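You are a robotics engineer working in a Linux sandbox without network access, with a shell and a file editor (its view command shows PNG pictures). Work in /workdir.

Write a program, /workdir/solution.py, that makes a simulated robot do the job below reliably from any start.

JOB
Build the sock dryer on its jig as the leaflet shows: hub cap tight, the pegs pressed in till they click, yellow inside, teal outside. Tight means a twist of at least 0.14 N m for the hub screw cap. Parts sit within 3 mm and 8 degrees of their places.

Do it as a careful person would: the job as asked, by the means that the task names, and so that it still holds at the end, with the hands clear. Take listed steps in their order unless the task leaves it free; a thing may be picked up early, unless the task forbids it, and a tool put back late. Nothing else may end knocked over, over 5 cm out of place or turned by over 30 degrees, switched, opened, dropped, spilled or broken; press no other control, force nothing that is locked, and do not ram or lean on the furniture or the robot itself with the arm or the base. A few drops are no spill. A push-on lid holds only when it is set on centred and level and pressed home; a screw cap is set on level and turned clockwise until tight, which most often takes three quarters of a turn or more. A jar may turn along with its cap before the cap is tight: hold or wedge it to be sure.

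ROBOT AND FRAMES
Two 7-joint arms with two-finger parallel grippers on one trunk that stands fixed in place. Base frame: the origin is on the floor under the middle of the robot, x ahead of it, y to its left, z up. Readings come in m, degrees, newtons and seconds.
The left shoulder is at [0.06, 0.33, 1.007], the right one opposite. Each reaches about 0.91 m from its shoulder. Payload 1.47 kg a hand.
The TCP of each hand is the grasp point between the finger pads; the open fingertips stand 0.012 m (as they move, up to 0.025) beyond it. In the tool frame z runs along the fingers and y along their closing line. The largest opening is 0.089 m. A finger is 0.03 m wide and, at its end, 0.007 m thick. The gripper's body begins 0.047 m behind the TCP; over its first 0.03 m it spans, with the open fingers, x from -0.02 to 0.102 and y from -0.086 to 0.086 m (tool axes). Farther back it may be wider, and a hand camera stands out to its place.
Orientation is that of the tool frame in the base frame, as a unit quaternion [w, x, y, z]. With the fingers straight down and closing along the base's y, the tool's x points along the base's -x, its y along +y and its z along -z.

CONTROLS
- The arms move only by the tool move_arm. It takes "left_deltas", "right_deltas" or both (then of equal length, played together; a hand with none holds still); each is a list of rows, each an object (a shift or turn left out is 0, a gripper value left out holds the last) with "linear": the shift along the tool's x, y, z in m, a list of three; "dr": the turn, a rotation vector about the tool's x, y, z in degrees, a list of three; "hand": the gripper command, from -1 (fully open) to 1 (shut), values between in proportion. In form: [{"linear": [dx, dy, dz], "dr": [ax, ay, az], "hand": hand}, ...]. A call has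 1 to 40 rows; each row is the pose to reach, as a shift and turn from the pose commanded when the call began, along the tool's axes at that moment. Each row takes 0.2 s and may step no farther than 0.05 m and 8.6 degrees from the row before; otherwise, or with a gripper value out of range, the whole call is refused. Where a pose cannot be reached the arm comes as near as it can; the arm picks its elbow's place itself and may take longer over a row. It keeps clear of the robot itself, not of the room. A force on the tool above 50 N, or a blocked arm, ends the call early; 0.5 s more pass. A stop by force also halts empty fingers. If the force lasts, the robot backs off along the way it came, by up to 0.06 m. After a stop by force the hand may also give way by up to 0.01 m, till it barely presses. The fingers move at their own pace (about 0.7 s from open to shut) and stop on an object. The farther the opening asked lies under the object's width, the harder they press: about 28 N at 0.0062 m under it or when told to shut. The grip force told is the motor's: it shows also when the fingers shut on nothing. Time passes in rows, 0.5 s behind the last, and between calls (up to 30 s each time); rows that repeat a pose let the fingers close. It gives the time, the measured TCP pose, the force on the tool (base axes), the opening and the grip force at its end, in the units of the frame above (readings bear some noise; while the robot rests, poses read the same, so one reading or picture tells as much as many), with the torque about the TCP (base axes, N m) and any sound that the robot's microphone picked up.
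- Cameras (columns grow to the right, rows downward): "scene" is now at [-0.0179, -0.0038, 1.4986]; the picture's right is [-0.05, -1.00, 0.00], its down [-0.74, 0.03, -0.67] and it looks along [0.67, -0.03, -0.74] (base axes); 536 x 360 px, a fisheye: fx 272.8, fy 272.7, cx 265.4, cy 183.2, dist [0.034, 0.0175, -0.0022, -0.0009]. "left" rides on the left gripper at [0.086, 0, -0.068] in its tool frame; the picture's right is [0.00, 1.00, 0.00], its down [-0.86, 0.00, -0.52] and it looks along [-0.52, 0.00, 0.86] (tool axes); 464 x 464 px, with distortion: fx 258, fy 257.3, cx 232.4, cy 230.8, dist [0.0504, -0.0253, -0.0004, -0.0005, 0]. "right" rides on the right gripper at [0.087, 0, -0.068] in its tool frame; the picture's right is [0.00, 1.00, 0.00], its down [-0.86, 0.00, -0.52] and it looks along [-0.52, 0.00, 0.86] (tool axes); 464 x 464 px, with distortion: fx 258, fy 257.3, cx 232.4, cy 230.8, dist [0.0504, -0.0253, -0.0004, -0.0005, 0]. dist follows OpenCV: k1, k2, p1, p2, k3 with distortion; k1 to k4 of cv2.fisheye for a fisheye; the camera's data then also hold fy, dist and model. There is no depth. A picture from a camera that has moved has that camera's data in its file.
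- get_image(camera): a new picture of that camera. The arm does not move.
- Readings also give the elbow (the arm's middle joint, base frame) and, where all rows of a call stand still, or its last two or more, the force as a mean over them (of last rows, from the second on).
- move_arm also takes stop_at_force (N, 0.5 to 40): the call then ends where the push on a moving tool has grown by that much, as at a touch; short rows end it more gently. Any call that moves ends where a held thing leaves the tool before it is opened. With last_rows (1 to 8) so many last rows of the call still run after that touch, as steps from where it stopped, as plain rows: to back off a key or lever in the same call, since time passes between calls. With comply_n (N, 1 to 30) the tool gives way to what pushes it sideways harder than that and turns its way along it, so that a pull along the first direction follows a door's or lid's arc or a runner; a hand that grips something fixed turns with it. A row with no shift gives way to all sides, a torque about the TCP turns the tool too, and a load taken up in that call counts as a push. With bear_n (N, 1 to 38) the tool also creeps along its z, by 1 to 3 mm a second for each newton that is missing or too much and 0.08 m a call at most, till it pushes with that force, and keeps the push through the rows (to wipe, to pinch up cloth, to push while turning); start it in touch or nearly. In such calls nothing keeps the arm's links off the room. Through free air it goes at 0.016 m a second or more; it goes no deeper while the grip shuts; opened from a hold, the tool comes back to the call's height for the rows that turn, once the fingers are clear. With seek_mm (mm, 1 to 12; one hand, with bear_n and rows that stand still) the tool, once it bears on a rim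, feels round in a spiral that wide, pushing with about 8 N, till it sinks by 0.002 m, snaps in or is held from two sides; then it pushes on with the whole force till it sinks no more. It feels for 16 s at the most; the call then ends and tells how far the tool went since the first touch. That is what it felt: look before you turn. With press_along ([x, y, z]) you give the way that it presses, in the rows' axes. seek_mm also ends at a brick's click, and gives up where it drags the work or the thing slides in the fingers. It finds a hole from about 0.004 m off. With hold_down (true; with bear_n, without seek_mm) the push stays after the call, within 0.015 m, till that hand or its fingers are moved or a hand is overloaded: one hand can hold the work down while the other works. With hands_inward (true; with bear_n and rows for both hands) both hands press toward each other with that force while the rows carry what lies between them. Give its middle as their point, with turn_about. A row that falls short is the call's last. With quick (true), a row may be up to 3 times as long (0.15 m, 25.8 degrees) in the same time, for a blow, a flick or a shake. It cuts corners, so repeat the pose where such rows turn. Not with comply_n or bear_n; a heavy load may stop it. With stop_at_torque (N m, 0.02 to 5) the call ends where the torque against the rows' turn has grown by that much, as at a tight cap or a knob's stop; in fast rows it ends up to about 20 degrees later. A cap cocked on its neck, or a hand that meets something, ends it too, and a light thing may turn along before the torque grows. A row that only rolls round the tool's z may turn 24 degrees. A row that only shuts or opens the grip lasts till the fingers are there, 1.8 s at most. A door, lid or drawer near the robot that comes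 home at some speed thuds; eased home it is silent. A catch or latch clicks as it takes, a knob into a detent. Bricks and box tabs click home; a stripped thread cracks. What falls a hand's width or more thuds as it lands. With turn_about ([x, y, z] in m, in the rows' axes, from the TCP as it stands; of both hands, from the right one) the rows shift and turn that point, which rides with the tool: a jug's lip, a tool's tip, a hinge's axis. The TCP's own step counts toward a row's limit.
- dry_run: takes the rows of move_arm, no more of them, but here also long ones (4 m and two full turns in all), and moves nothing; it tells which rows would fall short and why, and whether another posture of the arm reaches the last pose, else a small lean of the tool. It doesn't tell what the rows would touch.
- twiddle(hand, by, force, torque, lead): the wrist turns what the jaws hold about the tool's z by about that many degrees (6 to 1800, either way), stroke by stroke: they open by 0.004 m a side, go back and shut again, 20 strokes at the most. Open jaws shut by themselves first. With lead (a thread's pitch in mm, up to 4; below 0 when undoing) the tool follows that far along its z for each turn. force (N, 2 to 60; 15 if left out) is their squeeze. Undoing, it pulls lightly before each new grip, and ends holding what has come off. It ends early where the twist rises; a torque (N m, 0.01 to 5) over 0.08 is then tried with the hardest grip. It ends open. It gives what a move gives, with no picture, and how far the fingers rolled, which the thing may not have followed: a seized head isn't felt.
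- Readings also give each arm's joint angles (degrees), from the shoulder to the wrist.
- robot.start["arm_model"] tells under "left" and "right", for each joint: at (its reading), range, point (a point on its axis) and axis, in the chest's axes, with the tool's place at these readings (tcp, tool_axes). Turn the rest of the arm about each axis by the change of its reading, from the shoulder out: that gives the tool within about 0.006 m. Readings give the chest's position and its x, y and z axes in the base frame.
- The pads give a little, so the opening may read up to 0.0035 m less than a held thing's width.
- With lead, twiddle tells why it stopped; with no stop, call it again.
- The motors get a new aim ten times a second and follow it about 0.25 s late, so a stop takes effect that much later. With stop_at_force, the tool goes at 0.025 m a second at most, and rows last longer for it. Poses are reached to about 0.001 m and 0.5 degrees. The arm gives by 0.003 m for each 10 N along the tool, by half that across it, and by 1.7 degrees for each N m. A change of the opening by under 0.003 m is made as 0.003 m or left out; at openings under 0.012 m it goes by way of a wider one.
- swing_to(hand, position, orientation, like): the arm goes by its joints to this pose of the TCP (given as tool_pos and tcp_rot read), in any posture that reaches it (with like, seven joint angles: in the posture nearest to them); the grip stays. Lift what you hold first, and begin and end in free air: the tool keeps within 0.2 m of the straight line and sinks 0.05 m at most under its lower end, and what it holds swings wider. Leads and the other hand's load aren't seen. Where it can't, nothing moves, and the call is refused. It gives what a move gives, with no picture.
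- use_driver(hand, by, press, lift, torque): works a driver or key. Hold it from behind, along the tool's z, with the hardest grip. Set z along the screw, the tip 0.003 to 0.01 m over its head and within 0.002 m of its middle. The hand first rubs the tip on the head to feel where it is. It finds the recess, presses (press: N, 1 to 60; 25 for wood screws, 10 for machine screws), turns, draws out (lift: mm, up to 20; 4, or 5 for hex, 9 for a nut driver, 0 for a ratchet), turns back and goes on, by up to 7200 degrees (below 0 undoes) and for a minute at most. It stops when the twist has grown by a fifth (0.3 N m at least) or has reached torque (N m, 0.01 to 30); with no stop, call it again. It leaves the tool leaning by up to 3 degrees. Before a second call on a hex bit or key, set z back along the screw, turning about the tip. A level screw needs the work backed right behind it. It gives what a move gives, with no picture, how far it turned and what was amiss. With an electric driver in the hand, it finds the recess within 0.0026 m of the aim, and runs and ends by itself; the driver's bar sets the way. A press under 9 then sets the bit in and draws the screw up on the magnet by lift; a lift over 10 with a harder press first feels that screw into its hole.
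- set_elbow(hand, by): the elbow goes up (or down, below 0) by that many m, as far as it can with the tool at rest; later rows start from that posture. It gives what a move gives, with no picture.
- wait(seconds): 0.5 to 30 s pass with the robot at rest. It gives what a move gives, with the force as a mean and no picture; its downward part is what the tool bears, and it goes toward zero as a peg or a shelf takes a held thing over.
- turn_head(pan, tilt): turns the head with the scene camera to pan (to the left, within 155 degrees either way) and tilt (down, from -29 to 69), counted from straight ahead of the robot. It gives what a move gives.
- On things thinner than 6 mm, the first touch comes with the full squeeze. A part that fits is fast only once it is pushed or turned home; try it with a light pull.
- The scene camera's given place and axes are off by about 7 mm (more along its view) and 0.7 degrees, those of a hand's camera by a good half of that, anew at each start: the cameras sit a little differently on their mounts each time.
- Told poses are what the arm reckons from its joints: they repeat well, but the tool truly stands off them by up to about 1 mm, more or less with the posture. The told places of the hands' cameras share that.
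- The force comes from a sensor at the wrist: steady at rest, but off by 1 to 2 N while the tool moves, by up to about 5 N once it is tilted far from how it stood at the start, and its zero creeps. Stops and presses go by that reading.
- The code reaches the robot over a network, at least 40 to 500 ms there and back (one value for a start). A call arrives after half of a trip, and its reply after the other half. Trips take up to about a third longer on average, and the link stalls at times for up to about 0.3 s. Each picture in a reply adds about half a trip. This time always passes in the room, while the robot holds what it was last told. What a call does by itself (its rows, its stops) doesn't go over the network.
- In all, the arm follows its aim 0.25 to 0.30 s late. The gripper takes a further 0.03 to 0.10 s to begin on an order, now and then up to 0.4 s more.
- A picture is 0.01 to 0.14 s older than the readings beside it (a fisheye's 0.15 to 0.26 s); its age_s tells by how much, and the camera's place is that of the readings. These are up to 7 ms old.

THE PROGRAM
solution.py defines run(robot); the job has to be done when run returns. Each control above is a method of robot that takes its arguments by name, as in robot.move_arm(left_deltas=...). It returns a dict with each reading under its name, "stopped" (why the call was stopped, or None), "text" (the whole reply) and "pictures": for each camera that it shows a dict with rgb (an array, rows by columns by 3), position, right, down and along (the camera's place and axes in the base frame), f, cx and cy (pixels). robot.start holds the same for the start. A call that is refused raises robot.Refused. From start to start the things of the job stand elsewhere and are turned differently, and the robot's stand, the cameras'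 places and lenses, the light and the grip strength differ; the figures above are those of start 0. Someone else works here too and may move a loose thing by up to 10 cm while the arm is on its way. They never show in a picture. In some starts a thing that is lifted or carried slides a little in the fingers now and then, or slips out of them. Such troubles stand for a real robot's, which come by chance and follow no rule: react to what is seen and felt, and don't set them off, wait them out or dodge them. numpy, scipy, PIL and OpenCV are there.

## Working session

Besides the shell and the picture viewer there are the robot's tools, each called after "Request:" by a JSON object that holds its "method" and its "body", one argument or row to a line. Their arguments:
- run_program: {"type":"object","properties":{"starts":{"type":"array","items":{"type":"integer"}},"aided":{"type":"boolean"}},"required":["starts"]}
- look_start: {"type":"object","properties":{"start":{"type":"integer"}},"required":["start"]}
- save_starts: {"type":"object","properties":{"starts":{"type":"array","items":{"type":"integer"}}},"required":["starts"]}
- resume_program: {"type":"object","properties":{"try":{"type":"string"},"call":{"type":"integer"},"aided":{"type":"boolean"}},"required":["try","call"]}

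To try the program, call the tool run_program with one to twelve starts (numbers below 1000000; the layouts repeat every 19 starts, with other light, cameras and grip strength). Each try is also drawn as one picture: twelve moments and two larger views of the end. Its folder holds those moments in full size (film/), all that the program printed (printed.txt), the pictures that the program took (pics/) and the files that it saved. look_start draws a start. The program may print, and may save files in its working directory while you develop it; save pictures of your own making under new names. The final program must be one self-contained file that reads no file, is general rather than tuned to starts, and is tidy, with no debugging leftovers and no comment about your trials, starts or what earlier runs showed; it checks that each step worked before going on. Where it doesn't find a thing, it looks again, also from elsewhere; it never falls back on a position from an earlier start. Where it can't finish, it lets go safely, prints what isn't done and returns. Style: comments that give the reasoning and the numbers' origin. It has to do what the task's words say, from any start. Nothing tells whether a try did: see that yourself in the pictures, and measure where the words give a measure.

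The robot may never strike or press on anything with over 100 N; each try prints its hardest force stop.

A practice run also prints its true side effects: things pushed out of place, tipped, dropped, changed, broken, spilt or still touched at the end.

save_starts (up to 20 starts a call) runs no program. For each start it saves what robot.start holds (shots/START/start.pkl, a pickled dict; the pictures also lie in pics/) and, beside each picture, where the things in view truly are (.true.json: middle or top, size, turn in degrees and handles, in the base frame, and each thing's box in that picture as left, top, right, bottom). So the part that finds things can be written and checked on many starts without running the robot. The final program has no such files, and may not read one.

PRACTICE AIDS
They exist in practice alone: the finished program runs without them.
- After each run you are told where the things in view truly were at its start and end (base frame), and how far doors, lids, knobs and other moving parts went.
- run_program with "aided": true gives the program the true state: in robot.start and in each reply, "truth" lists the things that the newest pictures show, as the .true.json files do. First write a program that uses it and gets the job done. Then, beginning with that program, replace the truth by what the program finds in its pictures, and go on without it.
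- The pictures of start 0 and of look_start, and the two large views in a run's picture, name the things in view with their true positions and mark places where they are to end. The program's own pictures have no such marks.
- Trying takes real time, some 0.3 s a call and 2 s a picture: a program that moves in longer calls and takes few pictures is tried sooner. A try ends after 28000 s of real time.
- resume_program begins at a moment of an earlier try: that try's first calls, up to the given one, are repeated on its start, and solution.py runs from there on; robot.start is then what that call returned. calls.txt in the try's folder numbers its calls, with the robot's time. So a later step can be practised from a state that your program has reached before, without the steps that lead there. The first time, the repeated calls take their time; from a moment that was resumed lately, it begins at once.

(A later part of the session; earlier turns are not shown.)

```bash
cd /workdir && cat src/p2_hand.py
```

```text
# ---------------------------------------------------------------------------------- the robot

# From the arm model: the wrist's last bend lies 247 mm behind the TCP and 76 mm off the tool's axis,
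# and at most 649 mm from the shoulder.  The last 4 mm are left unused, as the arm gets inexact there.
WRIST_BACK, WRIST_ASIDE, STRETCH = 247 * MM, 76 * MM, 645 * MM
SWING_GAP = 16 * MM  # the arm model is good to 6 mm, and a swing is fast
NO_LOAD = np.zeros((0, 4))


class Link:
    """The robot and its newest readings, shared by both hands."""

    def __init__(self, robot):
        self.robot, self.readings = robot, robot.start

    def call(self, control, **arguments):
        try:
            self.readings = getattr(self.robot, control)(**arguments)
        except self.robot.Refused as refusal:
            raise Trouble(f'{control} was refused: {refusal}')
        return self.readings

    def heard(self, *sounds):
        lines = [line for line in self.readings['text'].splitlines() if line.startswith('heard')]
        return any(sound in line for line in lines for sound in sounds)

    def picture(self, camera):
        return self.robot.get_image(camera=camera)['pictures'][camera]


class Hand:
    """One arm: its kinematics, its clearance in the room, and its moves."""

    def __init__(self, link, side, room):
        self.link, self.side, self.room = link, side, room
        start = link.robot.start
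        model = start['arm_model'][side]
        chest = Pose(start['chest position'], np.array(start['chest axes']).T)
        self.zero, self.limits = np.array(model['at']), np.array(model['range'], float)
        self.points, self.axes = chest(model['point']), np.array(model['axis']) @ chest.R.T
        self.axes /= np.linalg.norm(self.axes, axis=1)[:, None]
        self.end = chest * Pose(model['tcp'], np.array(model['tool_axes']).T)
        self.shoulder = self.points[0]
        self.aim = self.pose  # the pose last commanded; under a push it differs from the measured one
        self.part, self.held = None, None  # the part in the fingers, and its pose in the tool frame
        self.view = View(link.picture(side))
        self.camera = self.pose.inverse * self.view.told
        self.mount, self.white = Pose(), 255

    def reading(self, name):
        return np.array(self.link.readings[f'{self.side}_{name}'], float)

    @property
    def pose(self):
        return Pose(self.reading('tool_pos'), Rotation.from_quat(np.roll(self.reading('tcp_rot'), -1)).as_matrix())

    @property
    def opening(self):
        return float(self.reading('opening'))

    @property
    def force(self):
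        return self.reading('contact_force')

    @property
    def load(self):
        """The skin of the part in the fingers.  An upright peg may have slid down as far as the pads go."""
        if self.part is None:
            return NO_LOAD
        skin = self.part.kind.skin
        return balls(self.held, np.vstack([skin, skin - np.r_[self.part.slack * UP, 0]]))

    def azimuth(self, point):
        return bearing(point - self.shoulder)

    # ------------------------------------------------------------------------------ kinematics

    def forward(self, joints):
        """The tool's pose, and each joint's centre and axis."""
        p, R, points, axes = np.zeros(3), np.eye(3), [], []
        for point, axis, angle in zip(self.points, self.axes, joints - self.zero):
            points.append(p + R @ point)
            axes.append(R @ axis)
            R = R @ rot(axis * angle)
            p = points[-1] - R @ point
        return Pose(p, R) * self.end, np.array(points), np.array(axes)

    def wrist(self, pose):
        """Where the wrist's last bend lies when it is turned towards the shoulder."""
        back = pose.p - WRIST_BACK * pose.R[:, 2]
        aside = self.shoulder - back
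        aside -= (aside @ pose.R[:, 2]) * pose.R[:, 2]
        return back + WRIST_ASIDE * aside / max(length(aside), 1e-6)

    def stretch(self, pose):
        return length(self.wrist(pose) - self.shoulder)

    def solve(self, pose, joints, swivel=0.0):
        """Joint angles for a pose by damped least squares, the third joint near swivel; or None."""
        joints = np.array(joints, float)
        for _ in range(60):
            reached, points, axes = self.forward(joints)
            miss = np.r_[pose.p - reached.p, 0.2 * np.radians(rotvec(pose.R @ reached.R.T)),
                         0.005 * np.radians(swivel - joints[2])]
            J = np.r_[np.cross(axes, reached.p - points).T, 0.2 * axes.T, 0.005 * np.eye(7)[2:3]]
            step = np.degrees(np.linalg.solve(J.T @ J + 2e-5 * np.eye(7), J.T @ miss))
            # 8 degrees are kept from each joint's end for the short straight moves that follow.
            moved = np.clip(joints + step * min(1, 20 / np.abs(step).max()),
                            self.limits[:, 0] + 8, self.limits[:, 1] - 8)
            done, joints = np.abs(moved - joints).max() < 0.05, moved
            if done:
                break
        return joints if length(miss[:6]) < 1.5 * MM else None

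    def posture(self, pose):
        """A posture with the elbow up and the wrist little twisted, or None."""
        if self.stretch(pose) > STRETCH + 1e-4:
            return None
        spin = np.sign(self.axes[0, 2])
        azimuth = self.azimuth(self.wrist(pose))
        turn = -spin * wrap(pose.yaw - azimuth)
        best, best_cost = None, np.inf
        for twist, bend in ((0, 40), (0, -40), (70, 40), (-70, 40)):
            joints = self.solve(pose, [spin * azimuth, 30, 0, 100, twist, bend, wrap(turn - twist)])
            if joints is not None and self.room.gap(self.links(joints)) > 3 * MM:
                cost = 2 * abs(joints[2]) + abs(joints[4]) + 0.3 * abs(joints[6])
                if cost < best_cost:
                    best, best_cost = joints, cost
                if abs(joints[2]) < 10 and abs(joints[4]) < 70:
                    break
        return best

    # ------------------------------------------------------------------------------ clearance

    def links(self, joints):
        """Balls that cover the forearm and the wrist; the radii are from pictures of the arm."""
        _, points, axes = self.forward(joints)
        elbow, wrist = points[3], points[5]
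        return np.array([[*(wrist + side * axes[5]), 45 * MM] for side in (-45 * MM, 0, 45 * MM)]
                        + [[*(wrist + share * (elbow - wrist)), 55 * MM] for share in np.linspace(0.25, 1, 6)])

    def gap(self, pose, opening, skip=(), load=NO_LOAD):
        """Clearance of the gripper and its load at a pose."""
        return self.room.gap(balls(pose, np.vstack([gripper_hull(round(opening, 3)), load])), skip)

    def fits(self, poses, opening, skip=(), load=NO_LOAD, gap=1 * MM):
        return (all(self.stretch(pose) <= STRETCH + 1e-4 for pose in poses)
                and all(self.gap(pose, opening, skip, load) >= gap for pose in poses))

    def raised(self, pose, by):
        """The pose lifted, and drawn towards the shoulder as far as the reach demands."""
        pose = pose + by * UP
        for _ in range(100):
            if self.stretch(pose) <= STRETCH:
                break
            pose = pose + -2 * MM * heading(self.azimuth(self.wrist(pose)))
        return pose

    def backed(self, pose, by):
        """The pose lifted off what the fingertips touch, and drawn back along the fingers."""
        return self.raised(pose * Pose(-by * UP), 6 * MM)

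    def effort(self, pose, opening, skip=(), rise=28 * MM):
        """How awkward it is to work at a pose and to rise from it; infinite where it cannot be done."""
        way = [pose + height * UP for height in {0, rise / 2, rise}]
        stretch = max(self.stretch(step) for step in way)
        if pose.R[2, 2] > 0.1 or stretch > STRETCH - 2 * MM:  # the work may prove to be that much farther
            return np.inf
        gap = min(self.gap(step, opening, skip) for step in way)
        if gap < 1 * MM:
            return np.inf
        tilt = np.degrees(np.arccos(np.clip(-pose.R[2, 2], -1, 1)))
        return (tilt / 30 + abs(wrap(pose.yaw - self.azimuth(pose.p))) / 200
                + max(0, 1 - gap / (6 * MM)) * 2 + max(0, 1 - (STRETCH - stretch) / (15 * MM)) * 2)

    # ------------------------------------------------------------------------------ the camera

    def picture(self):
        """A picture at rest.  Its place is taken from the tool's reading, on which the moves are based too."""
        self.link.call('wait', seconds=0.5)
        picture = self.link.picture(self.side)
        return dict(picture, position=self.pose.p - View(picture).told.R @ self.camera.inverse.p)

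    def look(self):
        self.view = View(self.picture(), self.mount, self.white)
        return self.past_gripper(self.view)

    def past_gripper(self, view):
        body = prism((-47, -25, 25, -52, 52), (-55, -27, 27, -52, 52), 0)
        pose = view.told * self.camera.inverse
        return view.hiding([pose(part[:, :3]) for part in finger_parts(self.opening) + [body]])

    def past_load(self, view):
        return view.hiding([(view.told * self.camera.inverse * self.held)(self.part.kind.skin[:, :3])] if self.part else [])

    def viewpoint(self, target, distance, yaw, lean):
        """A pose from which the camera looks straight at the target, at the lean nearest to that asked; or None."""
        for other in sorted(range(0, 61, 5), key=lambda other: (other < lean, abs(other - lean))):
            camera = Pose(R=tool(yaw, other)) * self.camera
            pose = Pose(target - camera([0, 0, distance]), tool(yaw, other))
            if self.fits([pose], FULL_OPENING, gap=20 * MM) and self.posture(pose) is not None:
                return pose

    def vantage(self, pose, points):
        """The pose just above and beside the given one from which most of the points are in sight.

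        The arm's errors change little over so short a way, so what is measured there holds at the pose."""
        view = self.past_load(self.past_gripper(self.view))
        options = []
        for up, back, aside in itertools.product((45, 60, 80, 110), (0, 25, 50, 75), (0, 25, -25, 50, -50)):
            option = self.raised(pose + level([0, 0, 0], pose.yaw)([-back, aside, 0]) * MM, up * MM)
            pixels = view.lens((option * self.camera * self.mount).inverse(points))
            seen = sample(view.clear, pixels[None], cv2.INTER_NEAREST).mean()
            options.append((length(option.p - pose.p) / 0.2 - seen, option))
        for _, option in sorted(options, key=lambda pair: pair[0]):
            if self.fits([option], self.opening, load=self.load, gap=10 * MM) and self.posture(option) is not None:
                return option
        raise Trouble(f'the {self.side} hand has no place to look from')

    # ------------------------------------------------------------------------------ moves

    def play(self, poses, opening=None, **options):
        """Runs through the poses, one a row; tells whether the call was stopped."""
        here = self.aim.inverse
        rows = [{'linear': (here * pose).p.tolist(), 'dr': rotvec((here * pose).R).tolist()} for pose in poses]
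        if opening is not None:
            for row in rows:
                row['hand'] = float(np.clip(1 - 2 * opening / FULL_OPENING, -1, 1))
        reply = self.link.call('move_arm', **{self.side + '_deltas': rows}, **options)
        # The robot takes the measured pose as its new aim after a stop or a shortfall.
        self.aim = self.pose if reply['stopped'] or 'out of reach' in reply['text'] else poses[-1]
        return bool(reply['stopped'])

    def grip(self, opening):
        if abs(opening - self.opening) > 1.5 * MM:
            self.play([self.aim] * 2, opening)

    def line(self, pose, step=25 * MM, opening=None, **options):
        """A straight move, in calls of 40 rows at the most; tells whether it was stopped."""
        for _ in range(8):
            poses = between(self.aim, pose, step, 7)
            if self.play(poses[:40], opening, **options):
                return True
            if len(poses) <= 40:
                break
        return False

    def move(self, pose, careful=False, opening=None):
        """A straight move through free air.  Near things it goes slowly and stops at a touch."""
        touch = {'stop_at_force': 6} if careful else {}
        for _ in range(2):  # after a push the aim may be off at first
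            if self.line(pose, (5 if careful else 25) * MM, opening, **touch):
                raise Trouble(f'the {self.side} hand was stopped on its way')
            if length(self.pose.p - pose.p) < 2 * MM:
                return
            self.aim = self.pose
        if length(self.pose.p - pose.p) > 4 * MM:
            raise Trouble(f'the {self.side} hand fell short')

    def touch(self, pose, beyond):
        """Comes down towards a pose until something is felt; tells how far above the pose that was."""
        for _ in range(2):  # a chamfer may stop it once
            self.line(pose + -beyond * UP, 2 * MM, stop_at_force=4)
            if self.pose.p[2] < pose.p[2] + 2 * MM:
                break
        return self.pose.p[2] - pose.p[2]

    def feel(self, pose, limit):
        """Sets the part down at a pose; tells whether it found its hole or pin.

        Where it stands higher than the limit it may have slid in the fingers, which it can only do along
        the pads.  So it is tried every 2 mm along them, and left at the lowest place."""
        heights, step = {}, 0
        for _ in range(12):
            heights[step] = self.touch(pose + 2 * MM * step * heading(pose.yaw), 4 * MM)
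            if heights[step] < limit:
                return True
            # Touches repeat to 0.4 mm, and a chamfer lets a part down by 1.5 mm.
            best = min(heights, key=heights.get)
            found = max(heights.values()) - heights[best] > 0.9 * MM
            untried = [other for other in ((best - 1, best + 1) if found else (1, -1, 2, -2, 3, -3))
                       if other not in heights]
            if not untried and (not found or heights[step] < heights[best] + 0.3 * MM):
                return found
            step, clear = (untried + [best])[0], (max(heights.values()) + 4 * MM) * UP
            self.play([Pose(np.r_[self.pose.p[:2], pose.p[2]], pose.R) + clear] * 3)
            self.play([pose + 2 * MM * step * heading(pose.yaw) + clear + rise * UP for rise in (3 * MM, 0)])
        return False

    def press(self, pose):
        """Pushes down towards a pose, harder and harder until a snap is heard; tells whether it was.

        The push grows by only 0.6 to 1 N for each millimetre of aim, and it bends the arm aside and tilts
        the tool.  So each step also takes out most of what the tool has strayed from its line.  That sets
        a peg upright, too, that has slid in the fingers."""
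        rest, first = self.force[2], self.pose
        for step in range(26):
            here, line = self.pose, first.towards(pose, np.clip((step - 1) / 3, 0, 1))
            spare = 37 - (self.force[2] - rest)  # push fits take up to about 35 N
            if spare < 1 or here.p[2] < pose.p[2] - 8 * MM:
                break
            if here.p[2] - self.aim.p[2] < 28 * MM:
                back = Pose(0.7 * (line.p - here.p) * [1, 1, 0], rot(0.7 * rotvec(pose.R @ here.R.T)))
                self.play([Pose(self.aim.p + back.p - 3 * MM * UP, back.R @ self.aim.R)])
            else:  # an arm that ends a row 35 mm short counts as blocked, so the rest is one slow row
                self.play(between(self.aim, here.towards(self.aim, 2), 45 * MM, 8)[:1], stop_at_force=spare)
            if self.link.heard('snap', 'click'):
                return True
        return False

    def ease(self, pose):
        """Lets the push die down to 1 or 2 N while the tool goes over a pose."""
        end = Pose(np.r_[pose.p[:2], self.pose.p[2] - 1 * MM], pose.R)
        self.play([self.aim.towards(end, share) for share in np.sin(np.linspace(0, np.pi / 2, 13)[1:]) ** 2])

    def clearance(self, joints):
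        """Of the gripper, its load and the forearm in a posture."""
        return min(self.gap(self.forward(joints)[0], self.opening, load=self.load), self.room.gap(self.links(joints)))

    def swing_is_clear(self, start, end, gap):
        postures = np.linspace(start, end, int(np.abs(end - start).max() / 2.5) + 2)
        return all(self.clearance(joints) >= gap for joints in postures)

    def legs(self, start, end, halvings=3):
        """Postures after start up to end, so near each other that a swing between them is almost straight.

        In a swing the joints turn in step.  Where that arc would stray by 0.2 m or sag by 0.05 m, the robot
        refuses it or takes another way than the one that was checked."""
        postures = np.linspace(start, end, 9)
        poses = [self.forward(joints)[0] for joints in postures]
        off = np.array([pose.p for pose in poses]) - np.linspace(poses[0].p, poses[-1].p, 9)
        if not halvings or np.linalg.norm(off, axis=1).max() < 0.1 and off[:, 2].min() > -20 * MM:
            return [end]
        middle = self.solve(self.raised(poses[4], -off[4, 2]), postures[4], postures[4, 2])
        middle = postures[4] if middle is None else middle
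        return self.legs(start, middle, halvings - 1) + self.legs(middle, end, halvings - 1)

    def ladder(self, pose, joints):
        """Heights above a pose at which the arm is in free air, each with a posture like the one given."""
        rungs = [(height, self.solve(self.raised(pose, height), joints, joints[2]))
                 for height in np.array([0, 20, 40, 65, 90, 120, 160, 210, 260]) * MM]
        return [(height, joints) for height, joints in rungs
                if joints is not None and self.clearance(joints) >= SWING_GAP + 2 * MM]

    def route(self, starts, ends):
        """Postures that lead up one ladder, across and down the other, no higher than need be."""
        now = self.reading('joint angles')
        for (up, first), (down, last) in sorted(itertools.product(starts, ends),
                                                key=lambda pair: pair[0][0] + pair[1][0]):
            stops = [now] + [first] * bool(up) + [last] + [ends[0][1]] * bool(down > ends[0][0])
            route = [joints for leg in itertools.pairwise(stops) for joints in self.legs(*leg)]
            if all(self.swing_is_clear(*leg, SWING_GAP) for leg in itertools.pairwise([now] + route)):
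                return route
        raise Trouble(f'the {self.side} hand has no clear way to its goal')

    def travel(self, goal):
        """Goes to a pose, no higher than need be, so that a part would not fall far.

        On straight moves the arm picks its own posture, and on long ones its elbow may sink to the table.
        So they only lead into free air and out of it, and swings by the joints do the rest."""
        here = self.pose
        if (length(goal.p - here.p) < 0.1 and length(rotvec(here.R.T @ goal.R)) < 12
                and self.fits(between(here, goal, 10 * MM, 4), self.opening, load=self.load, gap=8 * MM)):
            return self.move(goal)
        final = self.posture(goal)
        ends = [] if final is None else self.ladder(goal, final)
        for _ in range(10):
            now = self.reading('joint angles')
            starts = self.ladder(self.forward(now)[0], now)
            if not starts or not ends:
                break
            if starts[0][0]:
                self.move(self.raised(self.pose, starts[0][0] + 4 * MM))
            elif all(self.swing(joints) for joints in self.route(starts, ends)):
                return self.move(goal, careful=self.gap(goal, self.opening, load=self.load) < SWING_GAP)
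        raise Trouble(f'the {self.side} hand cannot reach its goal')

    def swing(self, joints):
        """Swings to a posture, if the way there is clear from where the arm truly is; tells whether it got there."""
        now = self.reading('joint angles')
        if not self.swing_is_clear(now, joints, SWING_GAP - 5 * MM):
            return False
        for share in (1, 0.5, 0.25):  # a swing that is refused is often taken in parts
            like = now + share * (joints - now)
            pose = self.forward(like)[0]
            try:
                reply = self.link.call('swing_to', hand=self.side, position=pose.p.tolist(), like=like.tolist(),
                                       orientation=np.roll(Rotation.from_matrix(pose.R).as_quat(), 1).tolist())
            except Trouble:
                continue
            self.aim = self.pose if reply['stopped'] else pose
            if reply['stopped']:
                raise Trouble(f'the {self.side} hand was stopped in a swing')
            return share == 1
        raise Trouble(f'the {self.side} arm refuses to swing')
```

```bash
cd /workdir && cat src/p3_vision.py
```

```text
# ---------------------------------------------------------------------------------- pictures

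# Colours count relative to the white plastic; the board sets the balance, as it is seldom overexposed.
BOARD_COLOUR = np.array([0.86, 0.71, 0.52])
# Weights of red, green and blue under which each plastic is brighter than all around it.
CHANNELS = {'white': (0, 0, 1), 'teal': (-1.5, 0.75, 0.75), 'yellow': (0, 1.6, -1.1)}
# Blue over red hardly depends on the shade: 0.2 on yellow, 0.58 on wood, 1 on white, 2.5 on teal.
BLUENESS = {'yellow': (0, 0.38), 'wood': (0.42, 0.74), 'white': (0.8, 1.35), 'teal': (1.5, np.inf)}


def offset(values):
    """A small pose from three shifts in mm and three turns in degrees."""
    return Pose(np.asarray(values[:3]) * MM, rot(values[3:6]))


def sample(image, pixels, way=cv2.INTER_LINEAR):
    return cv2.remap(image, np.float32(pixels[..., 0]), np.float32(pixels[..., 1]), way)


def shows(rgb, colour):
    low, high = BLUENESS[colour]
    blueness = rgb[..., 2] / np.maximum(rgb[..., 0], 0.01)
    return (blueness > low) & (blueness < high) & (rgb.max(-1) > (0.45 if colour == 'white' else 0.12))


class View:
    """A picture, its lens, the camera's pose, and which pixels are not hidden by something nearer."""

    def __init__(self, picture, mount=Pose(), white=255):
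        self.rgb = np.float32(picture['rgb'] / white)
        self.focal, self.centre = np.array([[picture['f'], picture['fy']], [picture['cx'], picture['cy']]])
        self.distortion, self.fisheye = np.array(picture['dist']), picture['model'] == 'fisheye'
        u, _, vt = np.linalg.svd(np.array([picture['right'], picture['down'], picture['along']], float).T)
        self.told = Pose(picture['position'], u @ vt)
        self.pose = self.told * mount
        self.clear = np.pad(np.ones(np.array(self.rgb.shape[:2]) - 8, np.uint8), 4)

    def lens(self, local):
        """Pixels of points given in the camera's frame."""
        x, y = (local[..., axis] / np.maximum(local[..., 2], 1e-3) for axis in (0, 1))
        d = self.distortion
        if self.fisheye:
            radius = np.hypot(x, y) + 1e-9
            angle = np.arctan(radius)
            scale = angle * np.polyval([*d[::-1], 1], angle ** 2) / radius
            x, y = x * scale, y * scale
        else:
            square = np.minimum(x * x + y * y, 2)  # beyond the picture's corners the polynomial folds back
            scale = 1 + d[0] * square + d[1] * square ** 2
            x, y = (x * scale + 2 * d[2] * x * y + d[3] * (square + 2 * x * x),
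                    y * scale + 2 * d[3] * x * y + d[2] * (square + 2 * y * y))
        return np.clip(np.stack([x, y], -1) * self.focal + self.centre, -5000, 5000)

    def project(self, points):
        return self.lens(self.pose.inverse(points))

    def hiding(self, solids, margin=3):
        """This view without the pixels on which convex solids (arrays of points) fall."""
        view = copy.copy(self)
        view.clear = self.clear.copy()
        for points in solids:
            hull = cv2.convexHull(np.int32(np.round(self.project(points))))
            cv2.fillConvexPoly(view.clear, hull, 0)
            cv2.polylines(view.clear, [hull], True, 0, 2 * margin)
        return view

    def colours(self, points):
        """For a 2-d array of points their colours, and whether they are in sight."""
        pixels = self.project(points)
        return sample(self.rgb, pixels), sample(self.clear, pixels, cv2.INTER_NEAREST) > 0


def grid(middle, half, cell):
    """A level square of points round the middle; x goes with the columns, y with the rows."""
    steps = np.arange(-round(half / cell), round(half / cell) + 1) * cell
    x, y = np.meshgrid(steps, steps)
    return middle + np.stack([x, y, 0 * x], -1)


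def rim(middle, radius):
    return middle + radius * np.array([heading(angle) for angle in range(0, 360, 6)])


# ---------------------------------------------------------------------------------- edge fits

def straight(a, b, margin=1.5, spacing=2.5):
    """Edge points with their tangents, from ends in mm.  Seen from above, the bright side is the left."""
    a, b = np.array(a, float), np.array(b, float)
    along = np.linspace(margin, length(b - a) - margin, int(length(b - a) / spacing) + 1)
    tangent = (b - a) / length(b - a)
    return np.c_[(a + along[:, None] * tangent) * MM, np.tile(tangent, (len(along), 1))]


def polygon(corners, z, **options):
    return np.vstack([straight((*a, z), (*b, z), **options) for a, b in zip(corners, np.roll(corners, -1, 0))])


def rectangle(x0, x1, half, z, **options):
    return polygon([(x0, -half), (x1, -half), (x1, half), (x0, half)], z, **options)


def arc(x, z, radius, angles=range(0, 360, 30), hole=False):
    return np.array([[*(([x, 0, z] + radius * heading(angle)) * MM), *heading(angle + (-90 if hole else 90))]
                     for angle in angles])


def placed(edges, pose):
    return np.c_[pose(edges[:, :3]), edges[:, 3:] @ pose.R.T]


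# The top faces of the hub's six wedges, with a slot along x.
WEDGE = polygon([(11.48, 6.63), (34.88, 6.63), (30.74, 17.75), (23.18, 26.89)], 0, margin=2.2, spacing=2.4)
HUB_EDGES = np.vstack([placed(WEDGE, level([0, 0, 0], angle)) for angle in range(0, 360, 60)])
# An arm's root block with its hole, then its bar and its two sockets.
ROOT_EDGES = np.vstack([rectangle(-8.8, 16.9, 5.85, 17.6), arc(0, 17.6, 3, hole=True)])
BAR_EDGES = np.vstack([straight((x0, -5.85, 12.7), (x1, -5.85, 12.7), 1, 4) for x0, x1 in ((21, 57), (77, 120))]
                      + [straight((x1, 5.85, 12.7), (x0, 5.85, 12.7), 1, 4) for x0, x1 in ((21, 57), (77, 120))]
                      + [arc(67, 15.05, 8.4, np.r_[60:121:12, 240:301:12]), arc(67, 13.9, 3.25, hole=True),
                         arc(129.8, 15.05, 8.4, range(-120, 121, 15)), arc(129.8, 13.9, 3.25, hole=True)])
ARM_EDGES = np.vstack([ROOT_EDGES, BAR_EDGES])
ARM_ENDS = np.vstack([ROOT_EDGES, arc(129.8, 15.05, 8.4, range(-60, 61, 8))])
CAP_EDGES = arc(0, 2, 29.2, range(0, 360, 5))
# The outline of the fully open fingertips in the tool frame, the mean of ten calibrated cameras.
FINGER = np.vstack([straight((15, 46.85, 11.5), (15, 50.85, 11.5), 0, 0.7),
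                    straight((-13, 44.35, 11.15), (12, 44.35, 11.15), 0),
                    straight((-14.2, 44.35, -20), (-14.2, 44.35, 9), 0),
                    straight((15, 52.25, 10), (15, 52.25, 0), 0, 1.2),
                    straight((15, 53.2, -6), (15, 53.2, -18), 0, 1.5)])
FINGER_EDGES = np.vstack([FINGER, FINGER * [1, -1, 1, -1, 1, -1]])
# The ends of a peg's two jaws.
PEG_EDGES = np.vstack([rectangle(x0, x1, 6, 0, margin=0.9, spacing=1.3) for x0, x1 in ((-4.2, -1.5), (1.5, 4.2))])


def nearest_edges(view, image, edges, reach):
    """Across each edge (in the camera's frame), the strongest fall of brightness within reach pixels.

    Gives its pixel, the direction searched, a weight for its contrast, and whether it is in sight."""
    pixels = view.lens(edges[:, :3])
    tangents = view.lens(edges[:, :3] + 1e-4 * edges[:, 3:]) - pixels
    tangents /= np.linalg.norm(tangents, axis=1)[:, None] + 1e-12
    normals = np.c_[-tangents[:, 1], tangents[:, 0]]
    steps = np.arange(-reach - 2, reach + 2.01, 0.25)
    lines = pixels[:, None] + steps[:, None] * normals[:, None]
    profiles = sum(sample(image, lines + aside * tangents[:, None], cv2.INTER_CUBIC) for aside in (-0.7, 0, 0.7)) / 3
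    fall = -np.gradient(cv2.GaussianBlur(profiles, (0, 1), 2), 0.25, axis=1)
    if image.ndim == 3:  # any change of colour counts
        fall = np.linalg.norm(fall, axis=2)
    before, here, after = fall[:, :-2], fall[:, 1:-1], fall[:, 2:]
    steps = steps[1:-1]
    peaks = np.where((here >= before) & (here > after) & (np.abs(steps) <= reach),
                     here * np.exp(-0.5 * (steps / reach) ** 2), 0)
    best = peaks.argmax(1)
    a, b, c = (values[np.arange(len(best)), best] for values in (before, here, after))
    found = pixels + (steps[best] + 0.125 * (a - c) / np.minimum(a - 2 * b + c, -1e-9))[:, None] * normals
    seen = sample(view.clear, pixels[None], cv2.INTER_NEAREST)[0] > 0
    # The pictures' grain makes falls of up to 0.01 a pixel.
    return found, normals, seen * (peaks.max(1) > 0) * np.clip((b - 0.01) / 0.035, 0, 1), seen


Match = collections.namedtuple('Match', 'value score seen')


def fit(views, colour, model, spread, reaches, start=0):
    """Finds the small values x for which the edges model(x), one set a view, lie on the pictures' edges.

    spread tells how far each value may be off.  One more value is fitted with them: by how many pixels
    blur has swollen the bright areas.  The match also tells which share of the edges in sight fits
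    (score), and which share is in sight (seen)."""
    images = [view.rgb @ np.float32(CHANNELS[colour]) if colour else view.rgb for view in views]
    spread = np.r_[spread, 0.3]
    x, free = np.zeros(len(spread)), np.nonzero(spread)[0]
    x[:-1] = start
    for reach in reaches:
        found, normals, weights, seen = map(np.concatenate, zip(*(
            nearest_edges(*both, reach) for both in zip(views, images, model(x[:-1])))))

        def misses(x):
            pixels = np.vstack([view.lens(edges[:, :3]) for view, edges in zip(views, model(x[:-1]))])
            return ((pixels - found) * normals).sum(1) + x[-1]

        miss = misses(x)
        J = np.array([(misses(x + 0.01 * np.eye(len(x))[i]) - miss) / 0.01 for i in free]).T
        for scale in np.maximum(reach / 2 * 0.6 ** np.arange(8), 0.25):
            trust = weights / (1 + (miss / scale) ** 2) / 0.3 ** 2  # a good edge is found to 0.3 pixels
            step = -np.linalg.solve(J.T @ (J * trust[:, None]) + np.diag(spread[free] ** -2.0),
                                    J.T @ (trust * miss) + x[free] / spread[free] ** 2)
            x[free] += step
            miss = miss + J @ step
    return Match(x[:-1], ((weights > 0.25) & (np.abs(miss) < 0.7)).sum() / max(seen.sum(), 1), seen.mean())


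def fit_pose(views, colour, edges, pose, spread, reaches=(4, 3, 2, 1.5)):
    """The pose of a part near the one given; spread is in mm and degrees along the part's own axes."""
    match = fit(views, colour, lambda x: [placed(edges, view.pose.inverse * pose * offset(x)) for view in views],
                spread, reaches)
    return match._replace(value=pose * offset(match.value))


def search(view, colour, edges, pose, spans, steps):
    """The pose under which the edges show the most contrast, of all within spans along x, y and in yaw."""
    xs, ys, yaws = (np.arange(-span, span + 1e-6, step) for span, step in zip(spans, steps))
    shifts = np.array([[x, y, 0] for x in xs for y in ys]) * MM
    aside = np.cross(UP, edges[:, 3:]) * steps[1] * MM
    image = view.rgb @ np.float32(CHANNELS[colour])
    guesses = []
    for yaw in yaws:
        middle = edges[:, :3].mean(0) * [1, 1, 0]
        turn = level(middle, yaw) * Pose(-middle)
        bright, dark = (view.project(pose(turn(edges[:, :3] + side) + shifts[:, None])) for side in (aside, -aside))
        seen = sample(view.clear, bright, cv2.INTER_NEAREST) * sample(view.clear, dark, cv2.INTER_NEAREST)
        contrast = (seen * (sample(image, bright) - sample(image, dark))).sum(1)
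        guesses.append((contrast.max(), pose * (turn + shifts[contrast.argmax()])))
    return max(guesses, key=lambda guess: guess[0])[1]


# ---------------------------------------------------------------------------------- finding things

def spot_jig(view, middle, half, heights):
    """The hub's top, from the board: a disc of light wood with a white middle.  None if there is none."""
    cell, reach = 6 * MM, BOARD_RADIUS + 25 * MM
    radius = np.linalg.norm(grid(np.zeros(3), reach, cell), axis=-1)
    template = np.float32(np.clip((BOARD_RADIUS - radius) / cell + 0.5, 0, 1) - 2 * (radius < 30 * MM))
    # Red and green over blue: high on the board, half as high on the table, low on all that is white.
    image = view.rgb @ np.float32([0.5, 0.5, -1])
    best, hub = 0.62, None  # a board in full sight scores 0.7 to 0.9, other things up to 0.6
    for height in heights:
        points = grid(np.r_[middle[:2], height], half + reach, cell)
        # Where the picture ends, a chequer stands in for it, which matches nothing.
        chequer = np.float32(np.indices(points.shape[:2]).sum(0) % 2 * 2 * image.mean())
        plan = np.where(view.colours(points)[1], sample(image, view.project(points)), chequer)
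        scores = cv2.matchTemplate(plan, template, cv2.TM_CCOEFF_NORMED)
        if scores.max() > best:
            row, column = np.array(np.unravel_index(scores.argmax(), scores.shape)) + len(template) // 2
            best, hub = scores.max(), points[row, column] - BOARD * UP
    return hub


def fit_hub(view, middle):
    """The hub's pose near a middle known to 20 mm, with its x along one of the slots."""
    pose = search(view, 'white', HUB_EDGES, level(middle), (20, 20, 30), (2, 2, 5))
    return fit_pose([view], 'white', HUB_EDGES, pose, (3, 3, 15, 0, 0, 3))


def calibrate(views, hubs, camera):
    """The camera's error on its mount and the hub's true pose, from the hub as each view has it.

    The robot's data put that error at about 4 mm and 0.4 degrees.  The views of the hub give it to a
    millimetre only, since the tool itself stands up to that far off; the open fingertips, seen against
    the board in the second view, give the rest.  camera is the told pose of the camera in the tool frame."""
    spread = np.r_[4, 4, 4, 0.4, 0.4, 0.4, 9, 9, 15, 0, 0, 3, np.full(3 * len(views), 0.4)]
    first = hubs[0]
    hubs = [level(hub.p, first.yaw + wrap(hub.yaw - first.yaw, 60)) for hub in hubs]

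    def model(x):
        mount, hub = offset(x[:6]), first * offset(x[6:12])
        return ([placed(HUB_EDGES, (view.told * mount).inverse * (hub + own * MM))
                 for view, own in zip(views, x[12:].reshape(-1, 3))]
                + [placed(FINGER_EDGES, (camera * mount).inverse)])

    def misses(shares):
        pixels = [view.lens(edges[:, :3]) - view.project(hub(HUB_EDGES[:, :3]))
                  for view, edges, hub in zip(views, model(shares * spread), hubs)]
        return np.r_[np.ravel(pixels), shares]

    rough = least_squares(misses, np.zeros(len(spread))).x * spread
    match = fit(views + views[1:2], 'white', model, spread, (6, 4, 3, 2, 1.5), rough)
    return match._replace(value=(offset(match.value[:6]), first * offset(match.value[6:12])))


def presence(view, points, colour):
    """1 where the points show the colour, -1 where they show another, 0 where they are out of sight."""
    rgb, seen = view.colours(points)
    return np.float32(seen * (2 * shows(rgb, colour) - 1))


def peaks(scores, least, apart):
    """Rows and columns of the highest scores, at least so many cells apart."""
    scores = scores.copy()
    while scores.max() > least:
        row, column = np.unravel_index(scores.argmax(), scores.shape)
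        cv2.circle(scores, (int(column), int(row)), apart, float(scores.min()), -1)
        yield row, column


def spot_arms(view, middle, half):
    """Matches of the arms that lie face up on the level of the middle, at most half a side from it."""
    cell = 2 * MM
    points = grid(middle + 14 * MM * UP, half, cell)
    white = presence(view, points, 'white')
    x, y, _ = np.moveaxis(grid(np.zeros(3), 80 * MM, cell), -1, 0)
    yaws, scores = np.arange(0, 180, 4), []
    for yaw in yaws:  # a white stripe with something else on both sides, beyond where its flanks may show
        along, aside = np.abs(np.stack([x, y, 0 * x], -1) @ rot(yaw * UP)[:, :2]).transpose(2, 0, 1)
        stripe = (aside < 4 * MM) & (along < 72 * MM)
        sides = (aside > 13 * MM) & (aside < 17 * MM) & (along < 72 * MM)
        scores.append(cv2.filter2D(white, -1, np.float32(stripe / stripe.sum() - sides / sides.sum()) / 2))
    scores = np.array(scores)
    found = []
    for row, column in peaks(scores.max(0), 0.4, 6):
        centre, yaw = np.r_[points[row, column, :2], middle[2]], yaws[scores[:, row, column].argmax()]
        if not any(np.all(np.abs(match.value.inverse(centre)[:2] - [ARM_MIDDLE, 0]) < [0.12, 0.012])
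                   for match in found):
            match = orient_arm(view, centre, yaw)
            if match.score > 0.85 and match.seen > 0.4:  # the wrong way round, 0.8 of the edges still fit
                found.append(match)
    return found


def orient_arm(view, centre, yaw):
    """Fits an arm to a white stripe, trying both ways round and all places along it."""
    matches = []
    for pose in (level(centre, yaw), level(centre, yaw + 180)):
        pose = search(view, 'white', ARM_EDGES, pose * Pose([-ARM_MIDDLE, 0, 0]), (0, 8, 6), (1, 1, 1))
        matches.append(fit_arm(view, search(view, 'white', ARM_EDGES, pose, (60, 1, 0), (1, 1, 1))))
    return max(matches, key=lambda match: (match.score - 0.85) * match.seen)


def fit_arm(view, pose):
    return fit_pose([view], 'white', ARM_EDGES, pose, (4, 5, 0.7, 0, 0, 3), (5, 3, 2, 1.5))


def spot_caps(view, middle, half):
    """Matches of the cap, if it stands on the level of the middle."""
    points = grid(middle + FLANGE_TOP * UP, half, 2 * MM)
    radius = np.linalg.norm(grid(np.zeros(3), 40 * MM, 2 * MM), axis=-1)
    disc, around = radius < 27 * MM, (radius > 33 * MM) & (radius < 40 * MM)
    scores = cv2.filter2D(presence(view, points, 'teal'), -1, np.float32(disc / disc.sum() - around / around.sum()) / 2)
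    matches = [fit_cap(view, level(np.r_[points[place][:2], middle[2]])) for place in peaks(scores, 0.5, 25)]
    return [match for match in matches if match.score > 0.6 and match.seen > 0.4]


def fit_cap(view, pose):
    return fit_pose([view], 'teal', CAP_EDGES, pose, (5, 5, 0.7, 0, 0, 0), (6, 4, 2, 1.5))


def spot_pegs(view, middle, half, colour):
    """Matches of the pegs that stand upright with their tops on the level of the middle.

    Where one stands, nearly all of an upright line shows its colour; the rest is its spring and slots."""
    points = grid(middle, half, 1.5 * MM)
    line = np.mean([presence(view, points - depth * MM * UP, colour) > 0 for depth in range(0, 49, 8)], 0)
    scores = cv2.GaussianBlur(line, (0, 0), 1.5)
    scores *= cv2.blur(line, (21, 21)) < 0.55  # the cap is wider than any peg
    matches = [orient_peg(view, points[place], colour) for place in peaks(scores, 0.65, 14)]
    return [match for match in matches if match.score > 0.6 and match.seen > 0.8]


def orient_peg(view, top, colour):
    pose = search(view, colour, PEG_EDGES, level(top), (9, 9, 90), (1, 1, 15))
    return fit_pose([view], colour, PEG_EDGES, pose, (1, 1, 0.7, 0, 0, 8), (2, 1.5, 1.2))


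# ---------------------------------------------------------------------------------- fallen parts

# A part that has slipped out of the fingers may lie in any attitude, so its edges are not known beforehand.
# It is found by its silhouette in several views instead.
Clue = collections.namedtuple('Clue', 'view votes')
# Steps along, across and round the upright, then up, in pitch and in roll, that each move a part by about 1 mm.
STEPS = np.eye(6)[[0, 1, 5, 2, 4, 3]] * [1, 1, 1, 5, 1.5, 1.5]


def clue(view, colour):
    """Each pixel's vote on a part of a colour: 1 for it, -1 on bare wood, 0 where something may hide it."""
    hit = cv2.morphologyEx(np.uint8(shows(view.rgb, colour)), cv2.MORPH_CLOSE, np.ones((5, 5)))  # over its slots
    return Clue(view, np.float32(view.clear * np.where(hit, 1, -1 * shows(view.rgb, 'wood'))))


def blobs(clues, cells, allowed):
    """Strengths and places of what lies on a grid of cells, where no view sees bare wood."""
    votes = np.array([[sample(votes, view.project(cells + height * MM * UP), cv2.INTER_NEAREST)
                       for view, votes in clues] for height in (6, 14, 22)])
    scores = cv2.GaussianBlur(((votes.min(1) >= 0) * votes.sum(1)).max(0) * allowed, (0, 0), 2)
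    # A peg that shows in one view scores 0.4, a screw's head 0.1.
    return [(scores[place], cells[place]) for place in peaks(scores.copy(), 0.2, 18)]


def covered(clues, kind, pose):
    """The votes on which a part at a pose falls."""
    found = []
    for view, votes in clues:
        mask = np.zeros(votes.shape, np.uint8)
        for piece in kind.pieces:
            cv2.fillConvexPoly(mask, cv2.convexHull(np.int32(16 * view.project(pose(piece)))), 1, shift=4)
        found.append(votes[mask > 0])
    return np.concatenate(found)


def fit_shape(clues, kind, pose, steps):
    """The sum of the most votes that a part can cover by such steps from a pose, and its pose then."""
    best = covered(clues, kind, pose).sum()
    for size in (4, 2, 1, 0.5, 0.25):
        before = -np.inf
        while best > before:
            before = best
            for step in np.vstack([steps, -steps]):
                frame = level(pose(kind.middle), bearing(pose.R @ kind.axis))
                trial = frame * offset(size * step) * frame.inverse * pose
                total = covered(clues, kind, trial).sum()
                if total > best:
                    best, pose = total, trial
    return best, pose


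def shape_match(clues, kind, pose):
    votes = covered(clues, kind, pose)
    return Match(pose, votes.sum() / max(np.abs(votes).sum(), 1), np.abs(votes).sum() / max(len(votes), 1))


def spot_fallen(clues, kind, place):
    """The match of a part that lies about at a place on a level top, or on something low that stands there."""
    yaw, height = max(itertools.product(range(0, 180, 8), (0, 14 * MM)), key=lambda guess: covered(
        clues, kind, level(place + guess[1] * UP, guess[0]) * kind.rests[-1]).sum())
    guesses = [level(place, yaw + turn) * rest for rest in kind.rests for turn in (0, 180)]
    (votes, pose), (free_votes, free_pose) = (
        max((fit_shape(clues, kind, guess + rise * UP, steps) for guess in guesses), key=lambda found: found[0])
        for rise, steps in ((0, STEPS[:3]), (height, STEPS)))
    # Three more freedoms always gain a few votes; lying flat is the likelier, and is known more exactly.
    return shape_match(clues, kind, pose if votes > 0.93 * free_votes else free_pose)


# ---------------------------------------------------------------------------------- the parts

def block(x, *sections):
    """The corners of a convex piece from rectangles (z, length, width) round an upright line at x, in mm."""
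    return np.array([[x + i * long / 2, j * wide / 2, z] for z, long, wide in sections
                     for i in (-1, 1) for j in (-1, 1)]) * MM


def drum(x, radius, *heights):
    return np.vstack([arc(x, z, radius)[:, :3] for z in heights])


class Kind:
    """One kind of part; its measures are given in mm.

    body: cylinders (one end, other end, radius) that enclose it.  pieces: its shape, as convex pieces.
    rests: the turns that give the attitudes in which it rests, the right one first.
    handles: points on its axis where the fingers can take it in any attitude.
    width, opening: between the pads, and of the fingers before and after.  turns: under which it fits its seat."""

    def __init__(self, name, colour, body, pieces, rests, handles, edges, width, opening, turns):
        self.name, self.colour, self.pieces, self.edges, self.turns = name, colour, pieces, edges, turns
        self.handles, self.width, self.opening = np.array(handles) * MM, width, opening
        self.body = [(np.array(a) * MM, np.array(b) * MM, radius * MM) for a, b, radius in body]
        skin = []
        for a, b, radius in self.body:
            across = np.linalg.svd([b - a])[2][1:]
            skin += [[*(middle + radius * heading(angle)[:2] @ across), 0] for angle in range(0, 360, 30)
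                     for middle in np.linspace(a, b, int(length(b - a) / (10 * MM)) + 2)]
        self.skin, self.corners = np.array(skin), np.vstack(pieces)
        self.middle, self.axis = self.skin[:, :3].mean(0), self.body[0][1] - self.body[0][0]
        # Its poses when it rests with its middle over the origin of a level top.
        self.rests = [Pose(-np.r_[(R @ self.middle)[:2], (self.corners @ R[2]).min()], R) for R in rests]

    def solids(self, pose):
        for a, b, radius in self.body:
            a, b = pose(a), pose(b)
            lying = radius * length((b - a)[:2]) / length(b - a)
            inset = 0.75 * lying * (b - a) / length(b - a)  # as the room's solids have round ends
            yield a + inset, b - inset, radius, max(a[2], b[2]) + lying


# On its side, an arm rests on its root and its middle socket; on its back, on its root and its end socket.
ARM = Kind('arm', 'white', [((-8.8, 0, 8.8), (138.2, 0, 8.8), 8.8)],
           [block(4.05, (0, 25.7, 11.7), (17.6, 25.7, 11.7)), block(73, (0, 113, 11.7), (12.7, 113, 11.7)),
            drum(67, 8.4, 0, 15.05), drum(129.8, 8.4, 0, 15.05)],
           [rot([0, pitch, 0]) @ rot([roll, 0, 0]) for roll, pitch in ((0, 0), (90, -1.9), (-90, -1.9), (180, 1.3))],
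           [(38, 0, 6.35), (98, 0, 6.35)], ARM_EDGES, BAR_WIDTH, 24 * MM, [0])
CAP = Kind('cap', 'teal', [((0, 0, 0), (0, 0, 2), 29.3), ((0, 0, 0), (0, 0, 18), 16)],
           [drum(0, 29.3, 0, 2), drum(0, 16, 2, 18)], [np.eye(3)],
           [(0, 0, 9)], CAP_EDGES, 2 * KNOB_RADIUS, 43 * MM, range(0, 360, 15))
# A peg that has toppled lies on a flat side, or on the two bulges of its profile.
YELLOW, TEAL = PEGS = [Kind(colour + ' peg', colour, [((0, 0, 0), (0, 0, -55), 8.5), ((0, 0, -55), (0, 0, -65), 3)],
                            [block(0, (0, 8.4, 12), (-20, 13.2, 12), (-28, 12.6, 12)),
                             block(0, (-28, 12.6, 12), (-50, 16, 12), (-55, 13, 12)), drum(0, 3, -55, -65)],
                            [rot([0, pitch, 0]) @ rot([0, 0, spin])
                             for pitch, spin in ((0, 0), (92.7, 0), (92.7, 180), (90, 90), (90, -90))],
                            [(0, 0, -21), (0, 0, -36)], PEG_EDGES, BAR_WIDTH, 24 * MM, [0, 180])
                       for colour in ('yellow', 'teal')]


class Part:
    def __init__(self, kind, pose):
        self.kind, self.pose = kind, pose

    @property
    def middle(self):
        return self.pose(self.kind.middle)

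    @property
    def rest(self):
        """Of its kind's rests, the one nearest to its attitude."""
        return max(self.kind.rests, key=lambda rest: rest.R[2] @ self.pose.R[2])

    @property
    def askew(self):
        return self.rest.R[2] @ self.pose.R[2] < np.cos(np.radians(4))

    @property
    def fallen(self):
        return self.askew or self.rest is not self.kind.rests[0]

    @property
    def stands(self):
        return self.kind in PEGS and self.rest is self.kind.rests[0]

    @property
    def skin(self):
        return balls(self.pose, self.kind.skin)

    @property
    def slack(self):
        """How far the part can slide down in the fingers without falling out."""
        return 30 * MM if self.stands else 0

    def fills(self, opening):
        """Whether the fingers may be holding the part; a fallen one perhaps across its corners."""
        return -2.5 * MM < opening - self.kind.width < (6.5 if self.fallen else 2.5) * MM

    def grips(self):
        """Poses of the tool that take the part."""
        kind, pose = self.kind, self.pose
        if kind is ARM:  # on the bar, as near the root as the fingers clear the hub
            places = [(pose([36 * MM, 0, 2 * MM]), pose.yaw + turn, lean)
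                      for turn in (0, 180) for lean in range(-20, 46, 5)]
        elif kind is CAP:  # on the knob, 2 mm above the flange
            places = [(pose([0, 0, 4 * MM]), yaw, lean) for yaw in range(0, 360, 10) for lean in range(0, 57, 4)]
        else:  # the farther the tool leans, the higher it has to stay over the other pegs
            places = [(pose([0, 0, np.interp(lean, (15, 60), (-30, -20)) * MM]), pose.yaw + turn, lean)
                      for turn in (0, 180) for lean in range(0, 68, 3)]
        return [pinch(point, yaw, lean, kind.width) for point, yaw, lean in places]

    def rough_grips(self):
        """Poses of the tool that take the part just to move it, however it lies."""
        if self.kind is CAP or self.stands:
            return self.grips()
        yaw = bearing(self.pose.R @ self.kind.axis)
        return [pinch(handle - 4 * MM * UP, yaw + turn, lean, self.kind.width) for turn in (0, 180)
                for handle in self.pose(self.kind.handles) for lean in (-38, -30, -15, 0, 15, 30, 42, 52, 60)]

    def refit(self, view):
        """The match of the part in a close view, near the pose that it is thought to have."""
        kind = self.kind
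        if kind is ARM:
            return fit_arm(view, search(view, 'white', ARM_EDGES, self.pose, (6, 6, 4), (1, 1, 1)))
        if kind is CAP:
            return fit_cap(view, search(view, 'teal', CAP_EDGES, self.pose, (10, 10, 0), (2, 2, 1)))
        pose = search(view, kind.colour, PEG_EDGES, self.pose, (4, 4, 10), (0.5, 0.8, 5))
        return fit_pose([view], None, PEG_EDGES, pose, (1, 1, 0.7, 0, 0, 3), (2, 1.5))
```

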